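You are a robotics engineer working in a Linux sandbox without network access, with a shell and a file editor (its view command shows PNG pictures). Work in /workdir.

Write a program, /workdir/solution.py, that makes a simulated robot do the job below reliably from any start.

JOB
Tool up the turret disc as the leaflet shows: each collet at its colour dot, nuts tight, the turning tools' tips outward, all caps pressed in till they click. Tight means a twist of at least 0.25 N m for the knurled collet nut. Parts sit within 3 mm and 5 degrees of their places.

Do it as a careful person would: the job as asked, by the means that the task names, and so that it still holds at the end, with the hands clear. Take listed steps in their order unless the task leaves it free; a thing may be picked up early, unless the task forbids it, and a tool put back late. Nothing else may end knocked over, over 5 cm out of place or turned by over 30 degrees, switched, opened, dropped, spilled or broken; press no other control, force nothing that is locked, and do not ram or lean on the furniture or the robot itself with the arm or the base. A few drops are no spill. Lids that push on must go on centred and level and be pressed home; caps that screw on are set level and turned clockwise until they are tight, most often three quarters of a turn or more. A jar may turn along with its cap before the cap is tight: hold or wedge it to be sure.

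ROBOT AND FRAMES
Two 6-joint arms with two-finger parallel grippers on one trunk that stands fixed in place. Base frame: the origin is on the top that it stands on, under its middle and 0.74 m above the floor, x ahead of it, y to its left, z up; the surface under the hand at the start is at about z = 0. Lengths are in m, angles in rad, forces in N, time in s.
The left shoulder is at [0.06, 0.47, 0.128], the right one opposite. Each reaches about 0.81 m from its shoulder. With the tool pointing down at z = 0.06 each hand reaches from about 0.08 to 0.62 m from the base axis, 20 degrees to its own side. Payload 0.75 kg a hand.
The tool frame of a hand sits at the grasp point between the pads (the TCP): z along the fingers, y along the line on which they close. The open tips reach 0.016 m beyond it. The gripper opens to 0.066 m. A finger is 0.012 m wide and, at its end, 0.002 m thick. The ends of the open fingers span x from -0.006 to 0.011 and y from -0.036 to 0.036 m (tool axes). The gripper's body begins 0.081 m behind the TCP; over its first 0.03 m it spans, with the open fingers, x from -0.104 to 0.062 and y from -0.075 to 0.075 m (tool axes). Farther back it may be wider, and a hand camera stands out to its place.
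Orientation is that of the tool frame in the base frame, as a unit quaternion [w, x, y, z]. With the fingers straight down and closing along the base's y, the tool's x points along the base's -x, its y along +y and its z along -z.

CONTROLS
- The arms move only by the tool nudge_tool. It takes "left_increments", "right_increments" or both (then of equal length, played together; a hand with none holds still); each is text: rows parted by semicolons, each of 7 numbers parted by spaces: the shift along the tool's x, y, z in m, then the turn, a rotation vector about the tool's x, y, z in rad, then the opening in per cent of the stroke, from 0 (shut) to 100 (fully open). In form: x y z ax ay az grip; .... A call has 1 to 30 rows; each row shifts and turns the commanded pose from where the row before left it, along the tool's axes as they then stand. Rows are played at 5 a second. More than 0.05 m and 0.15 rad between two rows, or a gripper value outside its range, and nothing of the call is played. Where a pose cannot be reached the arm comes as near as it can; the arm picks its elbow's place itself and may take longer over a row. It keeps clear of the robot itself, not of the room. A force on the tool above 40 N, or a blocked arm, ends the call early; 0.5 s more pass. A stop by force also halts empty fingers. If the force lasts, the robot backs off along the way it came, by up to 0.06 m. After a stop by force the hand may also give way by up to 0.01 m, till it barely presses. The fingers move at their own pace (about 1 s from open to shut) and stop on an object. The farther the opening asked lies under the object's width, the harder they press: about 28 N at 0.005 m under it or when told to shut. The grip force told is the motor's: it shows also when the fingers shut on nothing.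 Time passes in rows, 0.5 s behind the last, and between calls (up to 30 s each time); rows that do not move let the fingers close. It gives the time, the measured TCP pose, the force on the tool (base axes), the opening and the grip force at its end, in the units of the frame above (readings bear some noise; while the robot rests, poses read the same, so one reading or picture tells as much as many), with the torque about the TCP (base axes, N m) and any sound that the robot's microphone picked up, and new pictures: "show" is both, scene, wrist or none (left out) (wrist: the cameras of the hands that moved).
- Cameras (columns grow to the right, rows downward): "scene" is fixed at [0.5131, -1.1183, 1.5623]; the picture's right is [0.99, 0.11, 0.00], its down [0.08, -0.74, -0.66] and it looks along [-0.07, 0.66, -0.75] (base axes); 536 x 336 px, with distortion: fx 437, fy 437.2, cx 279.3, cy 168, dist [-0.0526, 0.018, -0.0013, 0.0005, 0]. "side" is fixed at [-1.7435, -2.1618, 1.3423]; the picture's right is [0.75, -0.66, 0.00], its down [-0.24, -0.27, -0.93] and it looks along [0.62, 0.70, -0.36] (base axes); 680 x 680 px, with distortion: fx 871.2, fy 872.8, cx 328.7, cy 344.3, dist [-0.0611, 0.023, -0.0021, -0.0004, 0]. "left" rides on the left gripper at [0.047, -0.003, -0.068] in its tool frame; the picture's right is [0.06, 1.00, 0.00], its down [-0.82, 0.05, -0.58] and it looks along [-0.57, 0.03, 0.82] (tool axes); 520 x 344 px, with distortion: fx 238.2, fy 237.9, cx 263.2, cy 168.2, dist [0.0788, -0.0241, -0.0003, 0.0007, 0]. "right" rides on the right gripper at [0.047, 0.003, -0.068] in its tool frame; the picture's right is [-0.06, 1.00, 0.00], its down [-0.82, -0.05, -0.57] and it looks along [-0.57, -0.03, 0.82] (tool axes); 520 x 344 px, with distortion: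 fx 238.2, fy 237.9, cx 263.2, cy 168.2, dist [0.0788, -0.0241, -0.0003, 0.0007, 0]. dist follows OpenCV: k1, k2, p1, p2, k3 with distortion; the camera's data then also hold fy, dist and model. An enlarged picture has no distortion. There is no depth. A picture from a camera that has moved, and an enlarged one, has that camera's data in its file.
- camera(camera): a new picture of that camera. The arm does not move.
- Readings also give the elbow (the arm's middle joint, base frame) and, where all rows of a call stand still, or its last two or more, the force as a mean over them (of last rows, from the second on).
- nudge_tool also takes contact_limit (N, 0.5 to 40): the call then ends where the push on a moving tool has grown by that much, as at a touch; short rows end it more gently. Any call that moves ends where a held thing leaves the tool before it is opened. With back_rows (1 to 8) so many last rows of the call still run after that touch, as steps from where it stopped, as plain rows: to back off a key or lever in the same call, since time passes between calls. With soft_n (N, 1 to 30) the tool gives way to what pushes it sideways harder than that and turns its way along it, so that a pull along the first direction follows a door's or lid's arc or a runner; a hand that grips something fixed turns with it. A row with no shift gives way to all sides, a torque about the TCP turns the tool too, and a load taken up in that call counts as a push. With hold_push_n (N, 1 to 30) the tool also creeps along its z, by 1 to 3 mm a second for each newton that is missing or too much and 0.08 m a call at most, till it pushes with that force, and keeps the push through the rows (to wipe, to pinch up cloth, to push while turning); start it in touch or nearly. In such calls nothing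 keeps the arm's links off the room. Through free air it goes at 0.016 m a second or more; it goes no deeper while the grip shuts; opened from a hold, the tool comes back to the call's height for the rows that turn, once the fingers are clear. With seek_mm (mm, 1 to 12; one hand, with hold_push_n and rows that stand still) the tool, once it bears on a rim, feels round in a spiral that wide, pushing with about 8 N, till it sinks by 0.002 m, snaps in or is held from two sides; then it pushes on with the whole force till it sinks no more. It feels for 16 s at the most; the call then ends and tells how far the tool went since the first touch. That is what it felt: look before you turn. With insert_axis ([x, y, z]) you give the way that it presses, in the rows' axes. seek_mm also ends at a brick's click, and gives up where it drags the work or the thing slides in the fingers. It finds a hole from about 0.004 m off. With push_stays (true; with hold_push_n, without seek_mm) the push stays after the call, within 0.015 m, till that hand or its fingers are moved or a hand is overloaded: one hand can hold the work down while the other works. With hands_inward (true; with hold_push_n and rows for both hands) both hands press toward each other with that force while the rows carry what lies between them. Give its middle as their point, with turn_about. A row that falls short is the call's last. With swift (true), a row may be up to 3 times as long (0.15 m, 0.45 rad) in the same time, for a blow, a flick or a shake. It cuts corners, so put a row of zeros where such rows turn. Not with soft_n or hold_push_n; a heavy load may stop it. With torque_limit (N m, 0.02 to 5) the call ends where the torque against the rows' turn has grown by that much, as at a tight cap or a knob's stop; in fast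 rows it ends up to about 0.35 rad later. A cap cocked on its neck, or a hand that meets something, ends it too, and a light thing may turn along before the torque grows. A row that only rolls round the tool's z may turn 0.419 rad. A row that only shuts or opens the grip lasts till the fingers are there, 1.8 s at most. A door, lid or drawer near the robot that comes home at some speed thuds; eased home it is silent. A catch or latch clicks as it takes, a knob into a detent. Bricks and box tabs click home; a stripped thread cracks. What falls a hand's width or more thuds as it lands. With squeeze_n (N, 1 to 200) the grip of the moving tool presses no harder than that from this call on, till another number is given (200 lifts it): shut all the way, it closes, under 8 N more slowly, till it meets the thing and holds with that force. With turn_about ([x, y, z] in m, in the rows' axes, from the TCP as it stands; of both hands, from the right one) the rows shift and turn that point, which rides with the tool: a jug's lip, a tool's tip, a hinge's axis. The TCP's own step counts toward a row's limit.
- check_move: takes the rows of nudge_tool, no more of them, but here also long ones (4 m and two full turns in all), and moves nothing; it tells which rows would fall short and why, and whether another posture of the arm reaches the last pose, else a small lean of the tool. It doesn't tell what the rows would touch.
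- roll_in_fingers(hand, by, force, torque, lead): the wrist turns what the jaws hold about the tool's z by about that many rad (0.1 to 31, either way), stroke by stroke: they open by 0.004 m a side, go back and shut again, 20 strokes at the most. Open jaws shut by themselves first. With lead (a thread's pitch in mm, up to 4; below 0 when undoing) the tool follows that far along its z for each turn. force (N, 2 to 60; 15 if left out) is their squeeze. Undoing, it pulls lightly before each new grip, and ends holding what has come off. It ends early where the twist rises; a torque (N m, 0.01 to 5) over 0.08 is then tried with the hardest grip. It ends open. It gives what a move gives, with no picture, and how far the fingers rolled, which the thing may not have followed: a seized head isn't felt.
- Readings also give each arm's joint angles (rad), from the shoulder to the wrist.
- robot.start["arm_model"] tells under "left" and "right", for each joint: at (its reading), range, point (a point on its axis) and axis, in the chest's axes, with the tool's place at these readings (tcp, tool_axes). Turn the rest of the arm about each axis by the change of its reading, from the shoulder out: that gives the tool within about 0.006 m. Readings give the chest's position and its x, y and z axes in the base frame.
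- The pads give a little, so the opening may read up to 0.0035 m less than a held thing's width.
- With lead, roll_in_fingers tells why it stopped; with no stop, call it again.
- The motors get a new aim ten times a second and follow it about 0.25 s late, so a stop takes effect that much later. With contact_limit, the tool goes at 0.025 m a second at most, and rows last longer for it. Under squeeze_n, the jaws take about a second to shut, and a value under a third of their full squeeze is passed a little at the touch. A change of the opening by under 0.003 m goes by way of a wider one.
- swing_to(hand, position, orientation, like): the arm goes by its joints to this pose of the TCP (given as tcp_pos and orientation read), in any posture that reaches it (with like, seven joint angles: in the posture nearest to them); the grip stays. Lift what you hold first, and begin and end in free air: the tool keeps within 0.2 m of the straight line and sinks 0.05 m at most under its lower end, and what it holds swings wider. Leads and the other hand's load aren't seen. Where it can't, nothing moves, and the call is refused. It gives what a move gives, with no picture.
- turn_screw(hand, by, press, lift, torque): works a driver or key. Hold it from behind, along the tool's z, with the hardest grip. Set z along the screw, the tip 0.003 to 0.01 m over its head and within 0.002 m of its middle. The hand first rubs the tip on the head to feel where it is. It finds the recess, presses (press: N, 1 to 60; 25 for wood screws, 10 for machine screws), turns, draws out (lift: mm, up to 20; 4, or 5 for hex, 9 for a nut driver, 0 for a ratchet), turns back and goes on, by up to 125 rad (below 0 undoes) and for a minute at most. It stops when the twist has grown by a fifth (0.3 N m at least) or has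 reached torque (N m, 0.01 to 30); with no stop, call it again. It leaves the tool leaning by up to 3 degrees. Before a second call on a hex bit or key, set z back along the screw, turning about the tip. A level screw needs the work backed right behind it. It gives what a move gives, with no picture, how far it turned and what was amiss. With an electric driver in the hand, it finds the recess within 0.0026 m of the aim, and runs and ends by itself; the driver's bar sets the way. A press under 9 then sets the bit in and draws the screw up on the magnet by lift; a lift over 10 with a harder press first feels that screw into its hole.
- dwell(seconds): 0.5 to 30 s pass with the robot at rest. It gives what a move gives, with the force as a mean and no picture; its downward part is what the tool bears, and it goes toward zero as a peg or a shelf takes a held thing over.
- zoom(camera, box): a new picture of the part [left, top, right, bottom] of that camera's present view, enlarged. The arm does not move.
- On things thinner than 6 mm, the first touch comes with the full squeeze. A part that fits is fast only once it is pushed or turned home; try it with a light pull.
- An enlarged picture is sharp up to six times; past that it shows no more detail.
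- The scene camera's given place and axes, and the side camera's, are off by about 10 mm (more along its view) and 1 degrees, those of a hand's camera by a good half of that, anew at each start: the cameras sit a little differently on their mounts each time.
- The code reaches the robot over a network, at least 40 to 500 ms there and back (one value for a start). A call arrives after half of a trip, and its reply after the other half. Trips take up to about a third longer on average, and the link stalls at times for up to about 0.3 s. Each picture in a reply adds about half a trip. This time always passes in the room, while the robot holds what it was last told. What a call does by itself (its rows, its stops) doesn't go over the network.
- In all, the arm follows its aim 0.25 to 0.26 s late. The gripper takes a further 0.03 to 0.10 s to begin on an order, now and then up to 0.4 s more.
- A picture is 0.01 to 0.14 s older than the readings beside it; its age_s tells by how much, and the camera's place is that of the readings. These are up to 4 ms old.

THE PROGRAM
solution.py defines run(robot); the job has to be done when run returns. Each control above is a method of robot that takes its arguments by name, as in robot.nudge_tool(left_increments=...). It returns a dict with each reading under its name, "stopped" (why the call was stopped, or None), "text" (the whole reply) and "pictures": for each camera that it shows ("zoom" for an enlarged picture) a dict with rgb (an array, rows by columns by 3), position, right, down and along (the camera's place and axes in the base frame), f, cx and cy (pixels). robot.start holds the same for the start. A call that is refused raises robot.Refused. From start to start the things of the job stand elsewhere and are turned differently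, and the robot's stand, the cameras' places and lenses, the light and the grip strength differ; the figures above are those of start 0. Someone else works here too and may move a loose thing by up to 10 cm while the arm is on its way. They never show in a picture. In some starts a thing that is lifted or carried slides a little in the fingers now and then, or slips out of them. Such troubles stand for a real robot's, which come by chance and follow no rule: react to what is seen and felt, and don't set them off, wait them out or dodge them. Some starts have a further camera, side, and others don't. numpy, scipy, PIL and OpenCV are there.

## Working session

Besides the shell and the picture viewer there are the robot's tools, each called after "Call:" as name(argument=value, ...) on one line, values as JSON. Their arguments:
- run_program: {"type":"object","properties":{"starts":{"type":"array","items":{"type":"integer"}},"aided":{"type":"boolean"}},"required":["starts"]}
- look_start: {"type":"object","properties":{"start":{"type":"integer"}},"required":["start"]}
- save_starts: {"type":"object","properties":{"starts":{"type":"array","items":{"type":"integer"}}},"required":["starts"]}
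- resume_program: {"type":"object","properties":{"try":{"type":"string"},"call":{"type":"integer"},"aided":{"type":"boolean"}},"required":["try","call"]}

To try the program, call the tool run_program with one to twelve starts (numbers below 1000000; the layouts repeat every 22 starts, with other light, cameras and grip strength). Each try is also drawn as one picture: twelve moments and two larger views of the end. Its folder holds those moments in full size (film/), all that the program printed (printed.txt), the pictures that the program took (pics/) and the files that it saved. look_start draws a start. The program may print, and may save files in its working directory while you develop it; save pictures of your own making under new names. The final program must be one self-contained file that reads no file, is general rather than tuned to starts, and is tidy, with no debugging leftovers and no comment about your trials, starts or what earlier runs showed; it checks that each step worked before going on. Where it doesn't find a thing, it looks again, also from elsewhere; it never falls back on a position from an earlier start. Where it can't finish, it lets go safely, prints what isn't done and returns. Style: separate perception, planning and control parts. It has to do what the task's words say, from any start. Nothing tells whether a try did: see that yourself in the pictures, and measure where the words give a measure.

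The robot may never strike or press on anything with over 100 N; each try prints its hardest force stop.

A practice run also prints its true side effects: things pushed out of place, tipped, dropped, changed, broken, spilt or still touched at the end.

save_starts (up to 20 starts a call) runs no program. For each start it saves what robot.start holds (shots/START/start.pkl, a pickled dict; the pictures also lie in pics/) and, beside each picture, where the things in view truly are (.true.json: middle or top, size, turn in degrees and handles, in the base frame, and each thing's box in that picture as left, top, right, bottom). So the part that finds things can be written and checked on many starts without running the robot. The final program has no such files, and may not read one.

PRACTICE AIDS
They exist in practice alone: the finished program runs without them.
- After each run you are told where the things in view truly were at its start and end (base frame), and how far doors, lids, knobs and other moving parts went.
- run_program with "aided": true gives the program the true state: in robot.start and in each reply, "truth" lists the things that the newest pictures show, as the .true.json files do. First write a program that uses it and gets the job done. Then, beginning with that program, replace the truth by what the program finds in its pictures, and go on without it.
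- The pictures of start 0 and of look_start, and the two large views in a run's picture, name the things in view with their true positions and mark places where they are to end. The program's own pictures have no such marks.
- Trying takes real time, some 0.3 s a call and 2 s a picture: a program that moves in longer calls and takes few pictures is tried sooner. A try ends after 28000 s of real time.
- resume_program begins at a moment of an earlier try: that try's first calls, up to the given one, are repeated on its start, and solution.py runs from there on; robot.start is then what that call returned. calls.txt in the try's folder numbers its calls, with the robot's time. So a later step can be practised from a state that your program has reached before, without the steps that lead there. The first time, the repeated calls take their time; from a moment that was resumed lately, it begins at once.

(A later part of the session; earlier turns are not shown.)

```bash
cd /workdir; cat src/h_search.py src/i_survey.py src/j_tracking.py src/q_scout.py src/m_lookout.py
```

```text
LOOKALIKES = {"steel": ("grey", "white", "steel"), "white": ("grey", "white"), "yellow": ("yellow", "gold"),
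              "gold": ("yellow", "gold")}
REFLECTIONS = {"steel": ("table", "black"), "black": ("grey",)}


def find_disc_in(view):
    """The disc's pose from its three colour dots and its edges, or None."""
    level = (DISC_LEVEL + HUB_HEIGHT) * MM
    spots = []
    for colour in COLLET_STATIONS:
        _, _, stats, centres = cv2.connectedComponentsWithStats(view.colours[colour].astype(np.uint8))
        centres = centres[(stats[:, 4] > 12) & (stats[:, 4] < 2500)]
        spots.append(view.on_level(centres, level)[:, :2] @ (1, 1j) if len(centres) else [])
    pattern = np.array([dot(colour)[:2, 3] @ (1, 1j) for colour in COLLET_STATIONS])
    offsets, eye, fits = pattern - pattern.mean(), view.frame[:3, 3], []
    for triple in map(np.array, itertools.product(*spots)):
        factor = np.vdot(offsets, triple - triple.mean()) / np.vdot(offsets, offsets)
        if abs(abs(factor) - 1) < 0.25 and np.abs(factor * offsets - triple + triple.mean()).max() < 8 * MM:
            centre = triple.mean() - factor * pattern.mean()
            place = eye + ((centre.real, centre.imag, level) - eye) / abs(factor) - UP * HUB_HEIGHT * MM
            fits.append(fit_pose(DISC.shape, pose(place, rot(UP * np.angle(factor))), [view],
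                                 np.array([12, 8, 6, 4, 2]) * MM, [0.02] * 3 + [0.05] * 3))
    return max((fit for fit in fits if fit.support > 0.42), key=lambda fit: fit.support, default=None)


class Search:
    """Finds things in a set of placed views, by their colours first and then by their edges."""

    PLAIN = 0.46

    def __init__(self, world, views, *apart_from):
        self.world, self.views, self.apart_from = world, views, apart_from

    def unexplained(self, view, colour, bodies):
        """Pixels of the colour that no known thing accounts for; NaN where one would look the same."""
        expected = cv2.dilate(view.paint(bodies), np.ones((3, 3)))
        alike = np.isin(expected, [COLOURS.index(name) for name in LOOKALIKES.get(colour, (colour,))])
        if colour == "steel":
            alike |= (expected == COLOURS.index("black")) & ~view.colours["white"]
        glint = 0.5 * (colour == "black") * (view.colours["grey"] & ~view.colours["white"] & (expected == 0))
        return np.where(alike, np.nan, np.maximum(view.colours[colour], glint))

    def seeds(self, kind, most, near=None, within=None):
        """Places on the table and on the fixtures where something of the kind's colour stands out."""
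        world = self.world
        ground = world.ground(world.grid)
        points = world.grid + (ground + min(kind.shape.radius * 0.6, 0.035))[..., None] * UP
        bodies = world.bodies()
        heat = world.mosaic(self.views, [self.unexplained(view, kind.colour, bodies) for view in self.views], points)
        heat *= world.on_table & (ground < 0.075)
        if near is not None:
            heat *= np.linalg.norm(points[..., :2] - near[:2], axis=-1) < within
        size = min(kind.shape.radius, 0.12) / world.CELL
        heat = cv2.GaussianBlur(heat, (0, 0), 0.3 * size)
        spots = []
        while len(spots) < most and heat.max() > 0.08:
            row, column = np.unravel_index(heat.argmax(), heat.shape)
            spots.append(world.grid[row, column] + UP * ground[row, column])
            cv2.circle(heat, (int(column), int(row)), int(max(0.8 * size, 4)), 0, -1)
        return spots

    def best_views(self, spot, radius, count, bodies):
        """The views that show a place best."""
        ring = spot + np.vstack([np.pad(regular(8, radius * 0.7), ((0, 0), (0, 1))), (0, 0, 0)])
        merits = []
        for view in self.views:
            spots = apply(inverse(view.frame), ring)
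            clear = view.shows(view.project(spots)) & (spots[:, 2] > 0.03)
            for shape, frame in bodies:
                if clear.any() and shape.radius > 0.1:
                    back = inverse(frame)
                    clear &= ~shape.hides(apply(back, ring), apply(back, view.frame[:3, 3]))
            merits.append(clear.mean() ** 3 * view.focal[0] / np.linalg.norm(spots[-1]))
        return [self.views[i] for i in np.argsort(merits)[::-1][:count] if merits[i] > 0.15 * max(merits)]

    @staticmethod
    def slide(shape, frame, views, reach):
        """The level shift that lays the shape's outline best on the views' edges, and its score."""
        steps = np.linspace(-reach, reach, 17)
        moves = np.stack(np.meshgrid(steps, steps, [0.0]), axis=-1).reshape(-1, 3)
        middle = apply(frame, shape.middle)
        scores, total = np.zeros(len(moves)), 10.0
        for view in views:
            _, pixels, normals, weights = outline_in(view, shape, inverse(view.frame) @ frame)
            every = len(pixels) // 60 + 1
            offsets = view.pixels(middle + moves) - view.pixels(middle)
            u, v = np.rint(pixels[::every, None] + offsets).astype(int).T
            bins = np.rint(np.arctan2(normals[::every, 1], normals[::every, 0]) * 8 / math.pi).astype(int) % 8
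            scores += view.edge_maps[bins, v.clip(0, view.height - 1), u.clip(0, view.width - 1)] @ weights[::every]
            total += weights[::every].sum()
        return scores.max() / total, shift(*moves[scores.argmax()]) @ frame

    def colour_agreement(self, shape, frame, view, strays, bodies):
        """How well the shape's silhouette covers its colours, and no more of them is left beside it."""
        def range_of(body, place):
            return np.linalg.norm(apply(place, body.middle) - view.frame[:3, 3])

        distance = range_of(shape, frame)
        rack = self.world.rack_round(frame)
        painted = view.paint([(shape, frame)], rack.frame[2, 3] if rack else -np.inf)
        clear = ~view.blocked & (view.paint([b for b in bodies if b[0].radius < 0.1 and range_of(*b) < distance]) == 0)
        inside = (painted > 0) & clear
        if inside.sum() < 10:
            return 0.0, 0.0
        right = 0.0
        for number in np.unique(painted[inside]):
            name, area = COLOURS[number], inside & (painted == number)
            glints = np.any([view.colours[other][area] for other in REFLECTIONS.get(name, (name,))], axis=0)
            right += np.maximum(view.colours[name][area], 0.6 * glints) @ np.where(np.isnan(strays[area]), 0.5, 1)
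        width = 2 * int(0.012 * view.focal[0] / distance) + 1
        beside = (cv2.dilate(painted, np.ones((width, width))) > 0) & (painted == 0) & clear
        return right / (inside.sum() + (strays[beside] == 1).sum()), math.sqrt(inside.sum())

    def judge(self, kind, guesses, views, reaches, spread):
        """Fit each guess to the views; returns the best (score, pose)."""
        bodies = self.world.bodies(*self.apart_from)
        strays = [self.unexplained(view, kind.colour, bodies) for view in views]
        results = [(0.0, guesses[0])]
        for frame in guesses:
            fit = fit_pose(kind.shape, frame, views, np.array(reaches) * MM, spread, others=bodies)
            if self.world.has_room(kind.shape, fit.frame, *self.apart_from):
                shares, sizes = np.transpose([self.colour_agreement(kind.shape, fit.frame, view, stray, bodies)
                                              for view, stray in zip(views, strays)])
                support = fit.support * fit.seen / (fit.seen + 10)
                results.append((math.sqrt(support * (shares @ sizes) / max(sizes.sum(), 1)), fit.frame))
        return max(results, key=lambda result: result[0])

    def identify(self, kind, spot):
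        """The best resting pose for a thing of the kind near a spot on the ground: (score, pose)."""
        shape = kind.shape
        views = self.best_views(spot + UP * min(0.6 * shape.radius, 0.04), shape.radius, 4, self.world.bodies())
        if not views:
            return 0.0, shift(*spot)
        large = shape.radius > 0.1
        guesses = []
        for rest in kind.rests:
            slid = [self.slide(shape, shift(*spot) @ turn(UP, angle) @ rest, views[:3], max(0.018, 0.3 * shape.radius))
                    for angle in kind.headings(rest, (6 if large else 15) * DEG)]
            guesses += sorted(slid, key=lambda guess: -guess[0])[:3]
        guesses = [frame for _, frame in sorted(guesses, key=lambda guess: -guess[0])[:6]]
        if large:
            return self.judge(kind, guesses, views, (20, 12, 8, 5, 3), [20 * MM, 20 * MM, 0.3 * MM, 0.05 * DEG, 0.05 * DEG, 10 * DEG])
        return self.judge(kind, guesses, views, (5, 3, 2, 1.5), [5 * MM, 5 * MM, 1.5 * MM, 3 * DEG, 3 * DEG, 10 * DEG])

    def find_racked(self, kinds, rack):
        """Add to the world those of the listed things that stand in the rack's holes."""
        sightings = []
        for kind in kinds:
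            for slot in np.vstack([frame @ RACK_SLOTS[kind] for frame in RACK.twins(rack.frame)]):
                views = self.best_views(apply(slot, (0, 0, 0.04)), 0.015, 3, self.world.bodies())
                if views:
                    guesses = [self.slide(kind.shape, slot @ turn(UP, angle), views, 5 * MM)
                               for angle in kind.headings(slot, 90 * DEG)]
                    guesses = [frame for _, frame in sorted(guesses, key=lambda guess: -guess[0])[:2]]
                    spread = [3 * MM, 3 * MM, MM, 1.5 * DEG, 1.5 * DEG, 5 * DEG]
                    sightings.append((*self.judge(kind, guesses, views, (3, 2, 1.2), spread), kind))
        for score, frame, kind in sorted(sightings, key=lambda sighting: -sighting[0]):
            if score > self.PLAIN and not self.world.all_of(kind) and self.world.has_room(kind.shape, frame):
                self.world.add(kind, frame)

    def find(self, kinds, near=None, within=None):
        """Add to the world those of the listed things that are plainly seen.

        Returns them, and the (score, kind, pose) of doubtful sightings of the others.
        """
        wanted, found, tried = list(kinds), [], []
        for _ in range(4):
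            for kind in dict.fromkeys(wanted):
                for spot in self.seeds(kind, wanted.count(kind) + 3, near, within):
                    if not any(k is kind and np.linalg.norm(spot - s) < 0.012 for k, s, _, _ in tried):
                        tried.append((kind, spot, *self.identify(kind, spot)))
            before = len(found)
            for kind, _, score, frame in sorted(tried, key=lambda entry: -entry[2]):
                if score > self.PLAIN and kind in wanted and self.world.has_room(kind.shape, frame):
                    found.append(self.world.add(kind, frame))
                    wanted.remove(kind)
            if not wanted or len(found) == before:
                break
            tried = [entry for entry in tried
                     if all(np.linalg.norm(entry[1] - thing.middle) > 0.1 for thing in found[before:])]
        doubtful = [(score, kind, frame) for kind, _, score, frame in tried if kind in wanted and score > 0.25]
        return found, sorted(doubtful, key=lambda entry: -entry[0])
class Survey:
    """Makes sense of the first pictures: calibrates the arms and finds the fixtures."""

    def __init__(self, world, chains):
        self.world, self.chains = world, chains
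        self.calibration = Calibration(chains)
        self.disc = None
        self.used = set()

    def learn_camera(self, views):
        """Take a hand camera's colour cast from the table and its seat on the mount from the fingers."""
        chain = views[0].chain
        teal = np.vstack([view.table_colour() for view in views])
        chain.camera_gains = TABLE_COLOUR / np.median(teal, axis=0).astype(np.float32)
        steady = copy.copy(views[0])
        steady.__dict__ = {name: value for name, value in vars(steady).items() if name not in vars(View)}
        steady.rgb = np.median([view.rgb for view in views], axis=0).astype(np.uint8)
        steady.blocked = np.zeros_like(steady.blocked)
        fingers, tool = finger_shape(round(steady.gap / MM, 1)), steady.frame @ inverse(chain.true_mount())
        fits = [fit_pose(fingers, tool @ shift(x, y, z), [steady], np.array([6, 4, 3, 2, 1, 0.6, 0.6]) * MM,
                         [6 * MM] * 3 + [0.5 * DEG] * 3, prior=tool)
                for x, y, z in np.vstack([np.zeros(3), np.eye(3), -np.eye(3)]) * (6 * MM, 6 * MM, 10 * MM)]
        fit = max(fits, key=lambda fit: fit.support)
        if fit.support > 0.5:
            self.calibration.add(steady, None, fit)
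        chain.calibrated = True

    def update(self, views):
        self.calibration.solve()
        for view in views:
            view.relocate()

    def find_disc(self, views):
        """Add the views that show the disc's three dots; returns whether both arms have seen it."""
        self.update(views)
        for view in views:
            fit = None if view in self.used else find_disc_in(view)
            if fit:
                self.disc = self.disc or self.world.add(DISC, fit.frame)
                self.calibration.add(view, self.disc, fit)
                self.used.add(view)
        self.update(views)
        return {view.chain for view in self.used} == set(self.chains)

    def refine(self, views):
        """Add the views that show only a part of the disc."""
        for view in views:
            if view not in self.used:
                fit = fit_pose(DISC.shape, self.disc.frame, [view], np.array([10, 7, 5, 3, 2]) * MM, [0.01] * 3 + [0.03] * 3)
                if fit.support > 0.45 and fit.seen > 120:
                    self.calibration.add(view, self.disc, fit)
                    self.used.add(view)
        self.update(views)
# =============================================================================
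# Perception: keeping track of a part in close views
# =============================================================================

def sight_resting(world, view, thing):
    """The (score, pose) of a thing that should still be about where it was."""
    spread = [4 * MM, 4 * MM, 0.4 * MM, 0.5 * DEG, 0.5 * DEG, 5 * DEG]
    search = Search(world, [view], thing)
    guesses = [thing.frame, search.slide(thing.shape, thing.frame, [view], 8 * MM)[1]]
    return search.judge(thing.kind, guesses, [view], (4, 3, 2, 1, 0.7), spread)


def between_fingers(grip, grasp):
    """The part's pose in the tool as shut fingers allow it: it can only slide and pivot between them."""
    return twist(untwist(grip @ grasp.frame) * (1, 0, 1, 0, 1, 0)) @ inverse(grasp.frame)


def sight_held(view, tool, shape, grip, others=()):
    """Fit a held part, allowing that it has slid or pivoted between the fingers."""
    spread = [1.5 * MM, 0.4 * MM, 1.2 * MM, 0.5 * DEG, 2 * DEG, 0.7 * DEG]
    reaches = np.array([3, 2, 1.4, 1, 0.7, 0.5]) * MM
    fit = fit_pose(shape, tool @ grip, [view], reaches, spread, tool[:3, :3], others)
    down = -tool[2, :3] * (1, 0, 1)
    slides = [shift(*down * depth * MM) @ turn(Y_AXIS, angle * DEG) for depth, angle in ((4, 0), (8, 0), (0, 6), (0, -6))]
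    other = max((fit_pose(shape, tool @ slid @ grip, [view], reaches, spread, tool[:3, :3], others) for slid in slides),
                key=lambda fit: fit.support)
    return other if other.support > 1.15 * fit.support else fit


def sight_fixed(world, view, thing, frame):
    """Fit a thing on the disc, or the disc itself, for the small error of the arm's present posture."""
    return fit_pose(thing.shape, frame, [view], np.array([3, 2, 1.5, 1, 0.7]) * MM,
                    [1.5 * MM, 1.5 * MM, MM, 0.25 * DEG, 0.25 * DEG, 0.3 * DEG], others=world.bodies(thing))


def sight_offered(view, thing, hand, tool):
    """Fit a part that the other hand holds out."""
    return fit_pose(thing.shape, thing.frame, [view], np.array([5, 4, 3, 2, 1.4, 1, 0.7]) * MM,
                    [2 * MM] * 3 + [1 * DEG] * 3, others=[(hand, tool)])
# =============================================================================
# Control: looking about
# =============================================================================

class Scout:
    """Takes the hands' cameras round the table and keeps the world up to date."""

    def __init__(self, crew):
        self.crew, self.world = crew, crew.world
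        self.disc = None

    def tour(self, arm, places, stops, *apart_from):
        """Bring an arm to one good viewpoint after another; yields its lookout at each."""
        if arm.opening < arm.STROKE:
            arm.set_opening(arm.STROKE)
        lookout = Lookout(arm.lens, places, self.world.bodies(*apart_from))
        for _ in range(stops):
            tool = lookout.next(arm.tool)
            if tool is None:
                return
            self.crew.go(arm, tool)
            yield lookout

    def share(self, spots):
        """For each empty hand, the spots that lie nearer to it than to another."""
        arms = [arm for arm in self.crew.arms if not arm.held]
        nearest = np.argmin([np.linalg.norm(spots - arm.chain.shoulder, axis=1) for arm in arms], axis=0)
        return [(arm, nearest == i) for i, arm in enumerate(arms) if (nearest == i).any()]

    def sweep(self, stops, near=None, within=None):
        """Wide views that cover the table as far as the arms reach, or a part of it."""
        spots = self.world.grid[::8, ::8][self.world.on_table[::8, ::8]]
        spots = spots[np.linalg.norm(spots - near * (1, 1, 0), axis=1) < within] if near is not None else spots
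        spots = spots + UP * (self.world.ground(spots) + 0.02)[:, None]
        views = []
        for arm, mine in self.share(spots):
            mine &= np.linalg.norm(spots - arm.chain.shoulder, axis=1) < 0.66
            if mine.any():
                for lookout in self.tour(arm, spots[mine, None], stops):
                    views.append(arm.view())
                    if lookout.wanted.max() < 0.15:
                        break
        return views

    def close_ups(self, spots, radius=0.045, *apart_from):
        """Enlarged views of each spot, from two sides at least."""
        spots, views = np.array(spots), []
        for arm, mine in self.share(spots):
            places = np.array([ring_round(spot, radius) for spot in spots[mine]])
            counts = np.zeros(len(places))
            for lookout in self.tour(arm, places, 2 + len(places), *apart_from):
                due = (lookout.seen > 0.2 * lookout.seen.max()) & (counts < 2)
                while due.any():
                    views.append(arm.zoom(places[np.argmax(due * lookout.seen)], 3.5))
                    shown = views[-1].shows(views[-1].pixels(places.reshape(-1, 3))).reshape(len(places), -1).all(axis=1)
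                    shown[np.argmax(due * lookout.seen)] = True
                    counts += shown & due
                    due &= ~shown
                lookout.wanted = (counts < 2) / (1 + 0.5 * counts)
        return views

    def calibrate(self):
        """Sweep the table, and learn the arms' errors from the disc; returns the views."""
        survey = Survey(self.world, [arm.chain for arm in self.crew.arms])
        for arm in self.crew.arms:
            arm.move([shift(z=VANTAGE_HEIGHT - arm.tool[2, 3]) @ arm.tool], straight=True)
        views = self.sweep(12)
        for arm in self.crew.arms:
            survey.learn_camera([view for view in views if view.chain is arm.chain])
        survey.find_disc(views)
        if survey.disc is None:
            views += self.sweep(20)
            survey.find_disc(views)
        if survey.disc is None:
            raise Trouble("the disc was not found")
        for arm in self.crew.arms:
            arm.lens.relocate()
            views += [arm.view() for _ in self.tour(arm, [ring_round(survey.disc.frame[:3, 3] + UP * 0.02, 0.06)], 6)]
        if not survey.find_disc(views):
            raise Trouble("the disc was not seen by both hands")
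        survey.refine(views)
        self.disc = survey.disc
        return views

    def survey(self):
        """Find everything that the job needs, and what stands in its way."""
        views = self.calibrate()
        self.world.find_table(views)
        self.take_stock(views)

    def missing(self, kinds):
        return list((Counter(kinds) - Counter(thing.kind for thing in self.world.things)).elements())

    def take_stock(self, views, near=None, within=None):
        """Find whatever the world lacks: in these views first, then anywhere."""
        for kind in self.missing([LEAFLET, PLATE, RACK]):
            if not Search(self.world, views).find([kind])[0]:
                views += self.sweep(8)
                Search(self.world, views).find([kind])
        self.crew.lowest = TRAVEL_HEIGHT
        for rack in self.world.all_of(RACK):
            if self.missing(list(RACK_SLOTS)):
                close = self.close_ups(apply(rack.frame, [(0, y, 0.015) for y in (-0.07, 0, 0.07)]), 0.055)
                Search(self.world, close).find_racked(self.missing(list(RACK_SLOTS)), rack)
        for count in range(4):
            if self.missing(PARTS):
                self.find(self.missing(PARTS), *((self.sweep(14),) if count else (views, near, within)))

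    def look_again(self, spot):
        """Forget the loose things round a spot, and find them anew."""
        held = [arm.held for arm in self.crew.arms]
        stale = [thing for thing in self.world.things if thing.kind in (*PARTS, PLATE, RACK) and not thing.fitted
                 and thing not in held and np.linalg.norm((thing.middle - spot)[:2]) < 0.12 + thing.shape.radius]
        stale += [thing for thing in self.world.things if self.world.rack_round(thing.frame) in stale]
        self.world.things = [thing for thing in self.world.things if thing not in stale]
        self.take_stock(self.sweep(6, spot, 0.22), spot, 0.35)

    def find(self, kinds, views, near=None, within=None):
        """Search wide views for things, and enter those that close-ups bear out."""
        sighted, doubtful = Search(self.world, views).find(kinds, near, within)
        spots = [thing.middle for thing in sighted]
        for _, kind, frame in doubtful:
            spot = apply(frame, kind.shape.middle)
            if len(spots) < len(kinds) + 1 and all(np.linalg.norm(spot - other) > 0.03 for other in spots):
                spots.append(spot)
        close = self.close_ups(spots, 0.045, *sighted) if spots else []
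        self.world.things = [thing for thing in self.world.things if thing not in sighted]
        if close:
            Search(self.world, close).find(kinds, near, within)
# =============================================================================
# Planning: where to look from
# =============================================================================

VANTAGE_HEIGHT = 0.31


def vantage(chain, reach, azimuth=0, pitch=0, roll=0):
    """A tool pose well above everything on the table; the angles are in degrees."""
    return (shift(*chain.shoulder[:2]) @ turn(UP, azimuth * DEG) @ shift(reach, 0, VANTAGE_HEIGHT)
            @ turn(Y_AXIS, -pitch * DEG) @ turn(UP, roll * DEG) @ POINTING_DOWN)


@lru_cache(maxsize=None)
def vantages(chain):
    grid = itertools.product((0.15, 0.22, 0.3, 0.38, 0.45, 0.52), range(-105, 106, 15), (-20, -5, 10, 25), range(-90, 91, 45))
    tools = np.array([vantage(chain, *values) for values in grid])
    return tools[(chain.strain(tools) < 2) & (np.abs(tools[:, 1, 3]) < 0.72) & (tools[:, 0, 3] > 0.03)]


def ring_round(spot, radius):
    return spot + np.pad(regular(6, radius), ((0, 0), (0, 1)))


class Lookout:
    """Chooses poses from which a hand's camera shows some places, each time from a new side.

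    lens is any view of that camera with open fingers. A place is a few points that are to be seen together.
    """

    def __init__(self, lens, places, bodies):
        self.chain, self.places, self.bodies = lens.chain, np.array(places), bodies
        self.obstacles = Obstacles(bodies)
        self.tools = vantages(self.chain)
        self.joints = self.chain.joints_for(self.tools)
        cameras = self.tools @ self.chain.true_mount()
        self.eyes = cameras[:, :3, 3]
        spots = (self.places.reshape(-1, 3) - self.eyes[:, None]) @ cameras[:, :3, :3]
        shown = lens.shows(lens.project(spots).reshape(-1, 2), border=14) & (spots[..., 2].ravel() > 0.1)
        offsets = self.places.mean(axis=1) - self.eyes[:, None]
        self.rays = unit(offsets)
        self.merits = (shown.reshape(len(self.tools), len(self.places), -1).all(axis=2) * self.rays[..., 2] ** 2
                       * (0.33 / np.linalg.norm(offsets, axis=-1)) ** 2)
        self.wanted = np.ones(len(self.places))
        self.checked = set()

    def check(self, i):
        self.checked.add(i)
        self.merits[i] *= self.obstacles.clearance(hand_shape(66), self.tools[i]) > 0.025
        for shape, frame in self.bodies:
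            back = inverse(frame)
            hidden = shape.hides(apply(back, self.places.reshape(-1, 3)), apply(back, self.eyes[i]))
            self.merits[i] *= 1 - hidden.reshape(len(self.places), -1).mean(axis=1)

    def next(self, tool):
        """The best pose to look from next, or None."""
        travel = 1 + 0.15 * np.abs(self.joints - self.chain.joints_for(tool)).max(axis=1)
        while True:
            gains = self.merits @ self.wanted / travel
            best = gains.argmax()
            if gains[best] < 0.01:
                return None
            if best in self.checked:
                break
            self.check(best)
        self.seen = self.merits[best].copy()
        self.wanted *= np.exp(-2.5 * self.seen)
        self.merits *= 1 - (self.seen > 0) * np.exp(-np.square(self.rays - self.rays[best]).sum(axis=-1) / 0.12)
        return self.tools[best]
```

```bash
cd /workdir; cat src/k_clearance.py src/l_grasps.py src/n_routes.py
```

```text
# =============================================================================
# Planning: clearance and paths
# =============================================================================

ROOMY = 0.03
TRAVEL_HEIGHT = 0.095


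class Obstacles:
    """The table and the given (shape, pose) bodies."""

    def __init__(self, bodies, table=True):
        self.table = table
        self.bodies = [(shape, inverse(frame), apply(frame, shape.skin)) for shape, frame in bodies]
        self.centres = np.array([apply(frame, shape.middle) for shape, frame in bodies]).reshape(-1, 3)
        self.radii = np.array([shape.radius for shape, _ in bodies])

    def clearance(self, shape, frame):
        """The smallest gap between a shape and the obstacles, counted up to ROOMY."""
        corners, back = apply(frame, shape.corners), inverse(frame)
        gap = min(ROOMY, corners[:, 2].min()) if self.table else ROOMY
        bounds = shape.distance_to(apply(back, self.centres)) - self.radii
        for i in np.argsort(bounds):
            if bounds[i] > gap or gap < -ROOMY / 10:
                break
            other, into, skin = self.bodies[i]
            local = apply(back, skin)
            local = local[((local > shape.bounds[0] - gap) & (local < shape.bounds[1] + gap)).all(axis=1)]
            gap = min(gap, other.distance_to(apply(into, corners)).min(), shape.distance_to(local).min(initial=gap))
        return gap

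    def clearance_along(self, moving, tools):
        """The smallest gap over some tool poses; moving lists (shape, pose in the tool)."""
        gap = ROOMY
        for tool in tools:
            for shape, frame in moving:
                gap = min(gap, self.clearance(shape, tool @ frame))
            if gap < 0:
                break
        return gap


def line(start, end, step=0.012):
    count = int(np.linalg.norm(end[:3, 3] - start[:3, 3]) / step) + 2
    return [blend(start, end, share) for share in np.linspace(0, 1, count)]


def arc(chain, start, end, step=0.06):
    """Tool poses on the way that the joints take from one pose to another."""
    a, b = chain.joints_for(start), chain.joints_for(end)
    count = int((np.abs(b - a) * (1, 1, 0.8, 0.5, 0.5, 0.3)).max() / step) + 2
    return [chain.links(q)[2] for q in np.linspace(a, b, count)]


def raised(chain, tool, height):
    """The pose lifted, and drawn in toward the shoulder as far as the arm's length needs."""
    tool = shift(z=height) @ tool
    inward = unit((chain.shoulder - tool[:3, 3]) * (1, 1, 0))
    for _ in range(20):
        if chain.stretch(tool) > 0.97:
            tool = shift(*inward * 0.01) @ tool
    return tool


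def plan_path(chain, obstacles, moving, start, end, lowest):
    """Waypoints, joined by joint moves, that lead from start to end with room to spare; or None.

    All but short ways keep the hand and its load above the given height.
    """
    need = np.array([min(0.018, obstacles.clearance_along(moving, [tool])) for tool in (start, end)])
    need -= 0.2 * np.abs(need) + MM

    def is_clear(a, b):
        for tool in arc(chain, a, b)[1:]:
            away = np.array([np.linalg.norm(tool[:3, 3] - place[:3, 3]) for place in (start, end)])
            if obstacles.clearance_along(moving, [tool]) < min(0.018, *(need + 0.1 * away)):
                return False
        return True

    def above(tool, level):
        rise = level - min(apply(tool @ frame, shape.corners)[:, 2].min() for shape, frame in moving)
        return [raised(chain, tool, rise)] if rise > 0.01 else []

    if np.abs(chain.joints_for(start) - chain.joints_for(end)).max() < 0.2 and is_clear(start, end):
        return [end]
    for level in (lowest, 0.14, 0.19, 0.24, 0.29):
        out, back = above(start, max(level, lowest)), above(end, max(level, lowest))
        between = (start[:3, 3] + end[:3, 3]) / 2
        upright = raised(chain, pose(between * (1, 1, 0), POINTING_DOWN[:3, :3]), level + 0.1)
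        for stops in (out + back, out + [upright] + back):
            if all(is_clear(p, q) for p, q in zip([start] + stops, stops + [end])):
                return stops + [end]
    return None
# =============================================================================
# Planning: grasps
# =============================================================================

BACK_OFF = 0.07


class Grasp(NamedTuple):
    """A way to hold a part: the tool's pose in the part's frame, and the width that the fingers meet."""
    frame: np.ndarray
    width: float
    cost: float = 0.0
    family: tuple = ()   # the same for grasps that come from the same direction


class Hold(NamedTuple):
    """An arm's grasp on a part that is at a certain pose, and the opening with which it comes and goes."""
    cost: float
    chain: Chain = None
    grasp: Grasp = None
    frame: np.ndarray = None
    opening: float = 0.0

    @property
    def tool(self):
        return self.frame @ self.grasp.frame


NO_HOLD = Hold(np.inf)


def cheapest(choices):
    return min(choices, key=lambda choice: choice[0])


def pitched(height, azimuth, pitch, bite):
    """The tool, pitched from a part's axis, with its fingertips `bite` beyond a point on that axis."""
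    return (shift(z=height) @ turn(UP, azimuth) @ turn(Y_AXIS, pitch) @ POINTING_DOWN
            @ shift(-PAD_X, 0, bite - TIP_Z))


@lru_cache(maxsize=None)
def grasps_of(kind):
    grasps = []
    pitches = np.union1d(np.arange(-170, 181, 10), (-25, -15, -5, 5, 15, 25))
    for band in kind.bands:
        azimuths = range(0, 360 // (kind.symmetry or 360), 360 // (band.sides or 24))
        heights = np.linspace(band.bottom + 3, band.top - 1, min(10, int((band.top - band.bottom) / 2.5) + 1))
        for height, bite, pitch in itertools.product(heights, (2.5, 6, 10), pitches):
            sine, cosine = abs(math.sin(pitch * DEG)) + 1e-6, math.cos(pitch * DEG)
            ahead, behind = min(bite / (abs(cosine) + 1e-6), 5.5 / sine), min(16, 6.5 / sine)
            below, above = (ahead, behind) if cosine > 0 else (behind, ahead)
            low, high = max(band.bottom, height - below), min(band.top, height + above)
            if high - low < 5:
                continue
            overhang = abs((low + high) / 2 - kind.shape.middle[2] / MM) * sine
            cost = (band.cost + 2.5 * ramp(high - low, 13, 5) + 0.2 * (pitch < 0) + 0.01 * overhang
                    + sine * ramp(bite, 9, 2.5) * (0.3 if band.sides else 1.2))
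            grasps += [Grasp(pitched(height * MM, azimuth * DEG, pitch * DEG, bite * MM), band.width, cost,
                             (band, azimuth, pitch)) for azimuth in azimuths]
    return grasps


def lowest_point(tools, tips_only=False):
    """How low the hand reaches at each of these poses."""
    corners = hand_shape(40).corners
    corners = corners[corners[:, 2] > 0] if tips_only else corners[ConvexHull(corners).vertices]
    return (tools[..., 2, :3] @ corners.T).min(axis=-1) + tools[..., 2, 3]


SOUNDNESS = {}


def is_sound(kind, grasp):
    """Whether the hand keeps clear of the rest of the part."""
    key = kind, grasp.frame.tobytes()
    if key not in SOUNDNESS:
        alone = Obstacles([(kind.shape, np.eye(4))], table=False)
        SOUNDNESS[key] = alone.clearance(hand_shape(round(grasp.width) + 3), grasp.frame) > 0.9 * MM
    return SOUNDNESS[key]


def way_in(tool):
    return [tool @ shift(z=-back) for back in (0, 0.012, 0.028, 0.048, BACK_OFF)]


def hand_at(opening):
    return [(hand_shape(round(opening)), np.eye(4))]


class Options:
    """How well one arm can use each grasp on a part at each of some places.

    places[p] lists the poses, all alike to look at, that the part may have at place p. rise is how far
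    it travels straight up from there or down to there; floor is the level of what it stands on or in;
    lean is the cost of a tool at 45 degrees.
    """

    def __init__(self, chain, obstacles, kind, grasps, places, rise=0.0, floor=0.0, lean=0.4):
        self.chain, self.obstacles, self.kind, self.grasps = chain, obstacles, kind, grasps
        self.places, self.rise, self.floor = np.array(places), rise, floor
        self.own = np.array([grasp.cost for grasp in grasps])
        self.rough = self.awkwardness(self.places @ np.array([grasp.frame for grasp in grasps])[:, None, None], lean)
        self.bound = self.rough.min(axis=2)
        self.known = {}

    def awkwardness(self, tools, lean):
        costs = np.full(tools.shape[:-2], np.inf)
        downward = (tools[..., 2, 2] < 0.2) & (tools[..., 2, 3] > -TIP_Z)
        downward[downward] = lowest_point(tools[downward], tips_only=True) > self.floor + 1.2 * MM
        downward[downward] = lowest_point(tools[downward]) > 1.2 * MM
        tools = tools[downward]
        ends = [tools, shift(z=self.rise) @ tools, tools @ shift(z=-BACK_OFF * 0.7)]
        joints = [self.chain.joints_for(end) for end in ends]
        swings = np.max([np.abs(q - joints[0]).max(axis=-1) for q in joints], axis=0)
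        costs[downward] = (np.max([self.chain.strain(end) for end in ends], axis=0) + ramp(swings, 0.45, 0.9)
                           + lean * (np.arccos(np.clip(-tools[:, 2, 2], -1, 1)) / (45 * DEG)) ** 2
                           + np.where(swings > 0.9, np.inf, 0))
        return costs

    def best(self, i, place=0):
        """The best hold with grasp i at a place; its cost leaves out the grasp's own."""
        if (i, place) not in self.known:
            grasp, hold = self.grasps[i], NO_HOLD
            for k in np.argsort(self.rough[i, place]) if is_sound(self.kind, grasp) else ():
                if self.rough[i, place, k] >= hold.cost - 0.1:
                    break
                frame = self.places[place, k]
                crowding, opening = self.crowding(frame @ grasp.frame, grasp.width)
                hold = cheapest([hold, Hold(self.rough[i, place, k] + crowding, self.chain, grasp, frame, opening)])
            self.known[i, place] = hold
        return self.known[i, place]

    def crowding(self, tool, width):
        """The cost of the hand's nearness to other things, and the opening that makes it least."""
        least = self.obstacles.clearance_along(hand_at(width), [tool])
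        if least < 1.2 * MM:
            return np.inf, 0
        rising = line(tool, shift(z=self.rise) @ tool, 0.02)[1:]
        least = min(least, self.obstacles.clearance_along(hand_at(width), rising) + 2 * MM)
        costs = []
        for narrowness, more in enumerate((16, 8)):
            opening = min(66, round(width) + more)
            room = min(least, self.obstacles.clearance_along(hand_at(opening), way_in(tool)))
            costs.append((1.5 * ramp(room, 7 * MM, MM) + 0.6 * narrowness if room > 1.2 * MM else np.inf, opening))
            if room >= least:
                break
        return min(costs)


class InHand:
    """The one option for a part that an arm already holds."""

    def __init__(self, chain, kind, grasp):
        self.chain, self.kind, self.grasps = chain, kind, [grasp._replace(cost=0.0)]
        self.own, self.bound = np.zeros(1), np.zeros((1, 1))

    def best(self, i, place=0):
        return Hold(0.0, self.chain, self.grasps[0])


def best_grasp(stages, place=0, patience=250):
    """The cost of the grasp that serves all the stages best, and its hold at each of them."""
    own = stages[0].own
    bounds = own + sum(stage.bound[:, place] for stage in stages)
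    best = (np.inf, [NO_HOLD] * len(stages))
    for count, i in enumerate(np.argsort(bounds)):
        if bounds[i] >= best[0] - 0.015 * count or (count > patience and best[0] < np.inf):
            break
        cost, holds = own[i], []
        for stage in stages:
            if cost < best[0]:
                holds.append(stage.best(i, place))
                cost += holds[-1].cost
        best = cheapest([best, (cost, holds)])
    return best


def best_place(sides, costs, patience=25):
    """The cost of the place that suits all the sides best, each with a grasp of its own, and their holds."""
    bounds = costs + sum((side.own[:, None] + side.bound).min(axis=0) for side in sides)
    best = (np.inf, [NO_HOLD] * len(sides))
    for count, place in enumerate(np.argsort(bounds)[:patience]):
        if bounds[place] >= best[0] - 0.15 * count:
            break
        results = [best_grasp([side], place) for side in sides]
        best = cheapest([best, (costs[place] + sum(cost for cost, _ in results), [holds[0] for _, holds in results])])
    return best


def shortlist(stage, allowed, count=10):
    """Good grasps from different directions that work at a stage, with its cost added to theirs."""
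    bounds = np.where(allowed, stage.own + stage.bound[:, 0], np.inf)
    tries, chosen = Counter(), {}
    for i in np.argsort(bounds):
        grasp = stage.grasps[i]
        if bounds[i] == np.inf or len(chosen) == count or sum(tries.values()) > 150:
            break
        if grasp.family not in chosen and tries[grasp.family] < 8 and is_sound(stage.kind, grasp):
            tries[grasp.family] += 1
            if stage.best(i).cost < np.inf:
                chosen[grasp.family] = grasp._replace(cost=grasp.cost + stage.best(i).cost)
    return list(chosen.values())
# =============================================================================
# Planning: how a part gets to its place
# =============================================================================

class Route(NamedTuple):
    """The next leg of a part's way: to its "seat", to the "table", or through the "air" to the taker."""
    cost: float
    way: str = ""
    start: Hold = NO_HOLD
    end: Hold = NO_HOLD
    taker: Hold = NO_HOLD


NO_ROUTE = Route(np.inf)


@lru_cache(maxsize=None)
def meeting_places():
    """Poses, above everything on the disc, at which a part may change hands."""
    turns = [turn(UP, yaw * DEG) @ turn(Y_AXIS, tilt * DEG) @ turn(UP, spin * DEG)
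             for yaw in range(0, 360, 30) for tilt in range(0, 181, 30) for spin in range(0, 360, 30)]
    return np.array([shift(x, y, 0.22) @ turned for x in (0.24, 0.34) for y in (-0.06, 0.06) for turned in turns])


def free_spots(world, bodies, chains, count=14):
    """Roomy places on the table that the arms reach easily, and what each costs."""
    inside = cv2.erode(world.on_table.astype(np.uint8), np.ones((25, 25)))[::4, ::4] > 0
    spots = world.grid[::4, ::4][inside]
    room = np.min([shape.distance_to(apply(inverse(frame), spots + UP * height))
                   for shape, frame in bodies for height in (0.01, 0.04)], axis=0)
    costs = 2 * ramp(room, 0.11, 0.045)
    for chain in chains:
        costs += ramp(np.abs(np.linalg.norm((spots - chain.shoulder)[:, :2], axis=1) - 0.4), 0.05, 0.25)
    chosen = []
    for i in np.argsort(costs):
        if len(chosen) < count and room[i] > 0.045 and all(np.linalg.norm(spots[i] - spots[k]) > 0.055 for k in chosen):
            chosen.append(i)
    return spots[chosen], costs[chosen]


class Router:
    """Finds the best way for one part to its seat: in one grasp if that is easy, else by a change of grasp."""

    EASY = 5.0
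    CHANGE = 3.0

    def __init__(self, world, chains, step, thing, target):
        self.world, self.chains, self.step, self.thing, self.target = world, chains, step, thing, target
        self.kind = step.kind
        self.bodies = world.bodies(thing)
        self.obstacles = Obstacles(self.bodies)

    def options(self, chain, grasps, frames, **details):
        return Options(chain, self.obstacles, self.kind, grasps, [self.kind.twins(frame) for frame in frames], **details)

    def at_seat(self, chain, grasps):
        entry = self.step.entry * MM
        return self.options(chain, grasps, [self.target], rise=entry + 0.015, lean=1.2,
                            floor=self.target[2, 3] + entry * (self.kind is not NUT))

    @cached_property
    def seats(self):
        return {chain: self.at_seat(chain, grasps_of(self.kind)) for chain in self.chains}

    @cached_property
    def picks(self):
        floor = self.world.ground(self.thing.middle)
        return [self.options(chain, grasps_of(self.kind), [self.thing.frame], rise=0.04, floor=floor) for chain in self.chains]

    def direct(self, sources):
        routes = []
        for source in sources:
            seat = self.at_seat(source.chain, source.grasps) if isinstance(source, InHand) else self.seats[source.chain]
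            cost, holds = best_grasp([source, seat])
            routes.append(Route(cost, "seat", *holds))
        return cheapest(routes)

    def indirect(self, sources, best):
        """The best route with a change of grasp, or the given one if that is no worse."""
        upright, *other_rests = self.kind.rests
        searches = [lambda source: self.by_air(source)]
        if self.kind.stands:
            searches.insert(0, lambda source: self.by_table(source, upright))
        searches += [lambda source, rest=rest: self.by_table(source, rest) for rest in other_rests]
        for count, search in enumerate(searches):
            if best.cost > self.EASY + 4 * count:
                best = cheapest([best] + [search(source) for source in sources])
        return best

    def on_table(self, stage, rest, frames):
        """The options to put down, or take up, the part in a resting pose with a grasp that suits the stage."""
        tools = self.kind.twins(rest) @ np.array([grasp.frame for grasp in stage.grasps])[:, None]
        grasps = shortlist(stage, (lowest_point(tools) > 1.2 * MM).any(axis=1))
        return grasps and self.options(stage.chain, grasps, frames, rise=0.03)

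    def by_table(self, source, rest, onward=True):
        """Put the part down; with onward, so that an arm can take it from there straight to its seat."""
        routes = [NO_ROUTE]
        rolls = abs(rest[2, 2]) < 0.9 and not self.kind.symmetry
        for seat in self.seats.values() if onward else [source]:
            if np.isinf(seat.bound).all() or np.isinf(source.bound).all():
                continue
            spots, costs = free_spots(self.world, self.bodies, {source.chain, seat.chain})
            headings = self.kind.headings(rest, 30 * DEG)
            frames = [shift(*spot) @ turn(UP, angle) @ rest for spot in spots for angle in headings]
            sides = [self.on_table(stage, rest, frames) for stage in ((source, seat) if onward else (source,))]
            if frames and all(sides):
                cost, (end, *_) = best_place(sides, np.repeat(costs, len(headings)))
                if cost < np.inf:
                    routes.append(Route(cost + self.CHANGE + 3 * rolls, "table", self.start_for(source, end), end))
        return cheapest(routes)

    @staticmethod
    def start_for(source, hold):
        return source.best(next(i for i, grasp in enumerate(source.grasps) if grasp.frame is hold.grasp.frame))

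    def by_air(self, source):
        """Hand the part to the other arm, in a grasp with which that one can seat it."""
        seat = next(options for chain, options in self.seats.items() if chain is not source.chain)
        gives, takes = (np.flatnonzero(np.isfinite(stage.bound[:, 0])) for stage in (source, seat))
        if not len(gives) or not len(takes):
            return NO_ROUTE
        spins = self.kind.twins(np.eye(4), 4)
        give_tools = np.array([source.grasps[i].frame for i in gives])
        take_tools = spins[:, None] @ np.array([seat.grasps[i].frame for i in takes])
        give_costs, take_costs = ((stage.own + stage.bound[:, 0])[some] for stage, some in ((source, gives), (seat, takes)))
        pairs = self.nearness(give_tools, take_tools)
        for _ in range(400):
            spin, a, b = np.unravel_index((pairs + give_costs[:, None] + take_costs).argmin(), pairs.shape)
            if np.isinf(pairs[spin, a, b] + give_costs[a] + take_costs[b]):
                break
            start, end = source.best(gives[a]), seat.best(takes[b])
            exact = source.own[gives[a]] + start.cost, seat.own[takes[b]] + end.cost
            if exact != (give_costs[a], take_costs[b]):
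                give_costs[a], take_costs[b] = exact
                continue
            route = self.meeting(start, end._replace(grasp=end.grasp._replace(frame=take_tools[spin, b])))
            if route.cost < np.inf:
                return route._replace(cost=route.cost + sum(exact) + pairs[spin, a, b] + self.CHANGE + 1)
            alike = [[stage.grasps[i].family == hold.grasp.family for i in some]
                     for stage, some, hold in ((source, gives, start), (seat, takes, end))]
            pairs[spin][np.ix_(*alike)] += 0.4
            pairs[spin, a, b] = np.inf
        return NO_ROUTE

    @staticmethod
    def nearness(gives, takes):
        """A rough cost for how near two hands on one part come to each other."""
        pads = [(tools @ (PAD_X, 0, TIP_Z - 5 * MM, 1))[..., 2].astype(np.float32) for tools in (gives, takes)]
        apart = np.abs(pads[0][:, None] - pads[1][:, None])
        facing, crossed = (gives[:, :3, axis].astype(np.float32) @ takes[..., :3, axis].swapaxes(1, 2).astype(np.float32)
                           for axis in (2, 1))
        costs = 2 * ramp(facing, -0.5, 0.1) + 2 * ramp(apart, 0.028, 0.012) * (0.3 + 0.7 * crossed ** 2)
        return np.where((facing > 0.2) | ((apart < 0.013) & (np.abs(crossed) > 0.5)), np.inf, costs)

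    def meeting(self, giver, taker):
        """The route by which one hold's hand passes the part to the other's, if they leave each other room."""
        room = ROOMY
        for mover, stayer in ((giver, taker), (taker, giver)):
            still = Obstacles([(hand_shape(round(stayer.grasp.width)), stayer.grasp.frame)], table=False)
            room = min(room, still.clearance_along(hand_at(mover.grasp.width + 12), way_in(mover.grasp.frame)))
        if room < 4 * MM:
            return NO_ROUTE
        frames = meeting_places() @ shift(*-self.kind.shape.middle)
        sides = [Options(hold.chain, self.obstacles, self.kind, [hold.grasp._replace(cost=0.0)], frames[:, None], lean=0.1)
                 for hold in (giver, taker)]
        wrists = [(frames @ hold.grasp.frame @ (0, 0, -hold.chain.hand, 1))[:, 1] for hold in (giver, taker)]
        apart = (wrists[0] - wrists[1]) * np.sign(giver.chain.shoulder[1])
        cost, holds = best_place(sides, np.where(apart > 0.2, ramp(apart, 0.3, 0.2), np.inf))
        if cost == np.inf:
            return NO_ROUTE
        end, taking = (hold._replace(opening=min(66, hold.grasp.width + 12)) for hold in holds)
        return Route(cost + ramp(room, 10 * MM, 4 * MM), "air", giver, end, taking)

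    def aside(self, sources):
        """Put the part down in a roomier place, upright if that can be done."""
        routes = [self.by_table(source, rest, onward=False) for rest in self.kind.rests[not self.kind.stands:] for source in sources]
        return cheapest(routes)
```

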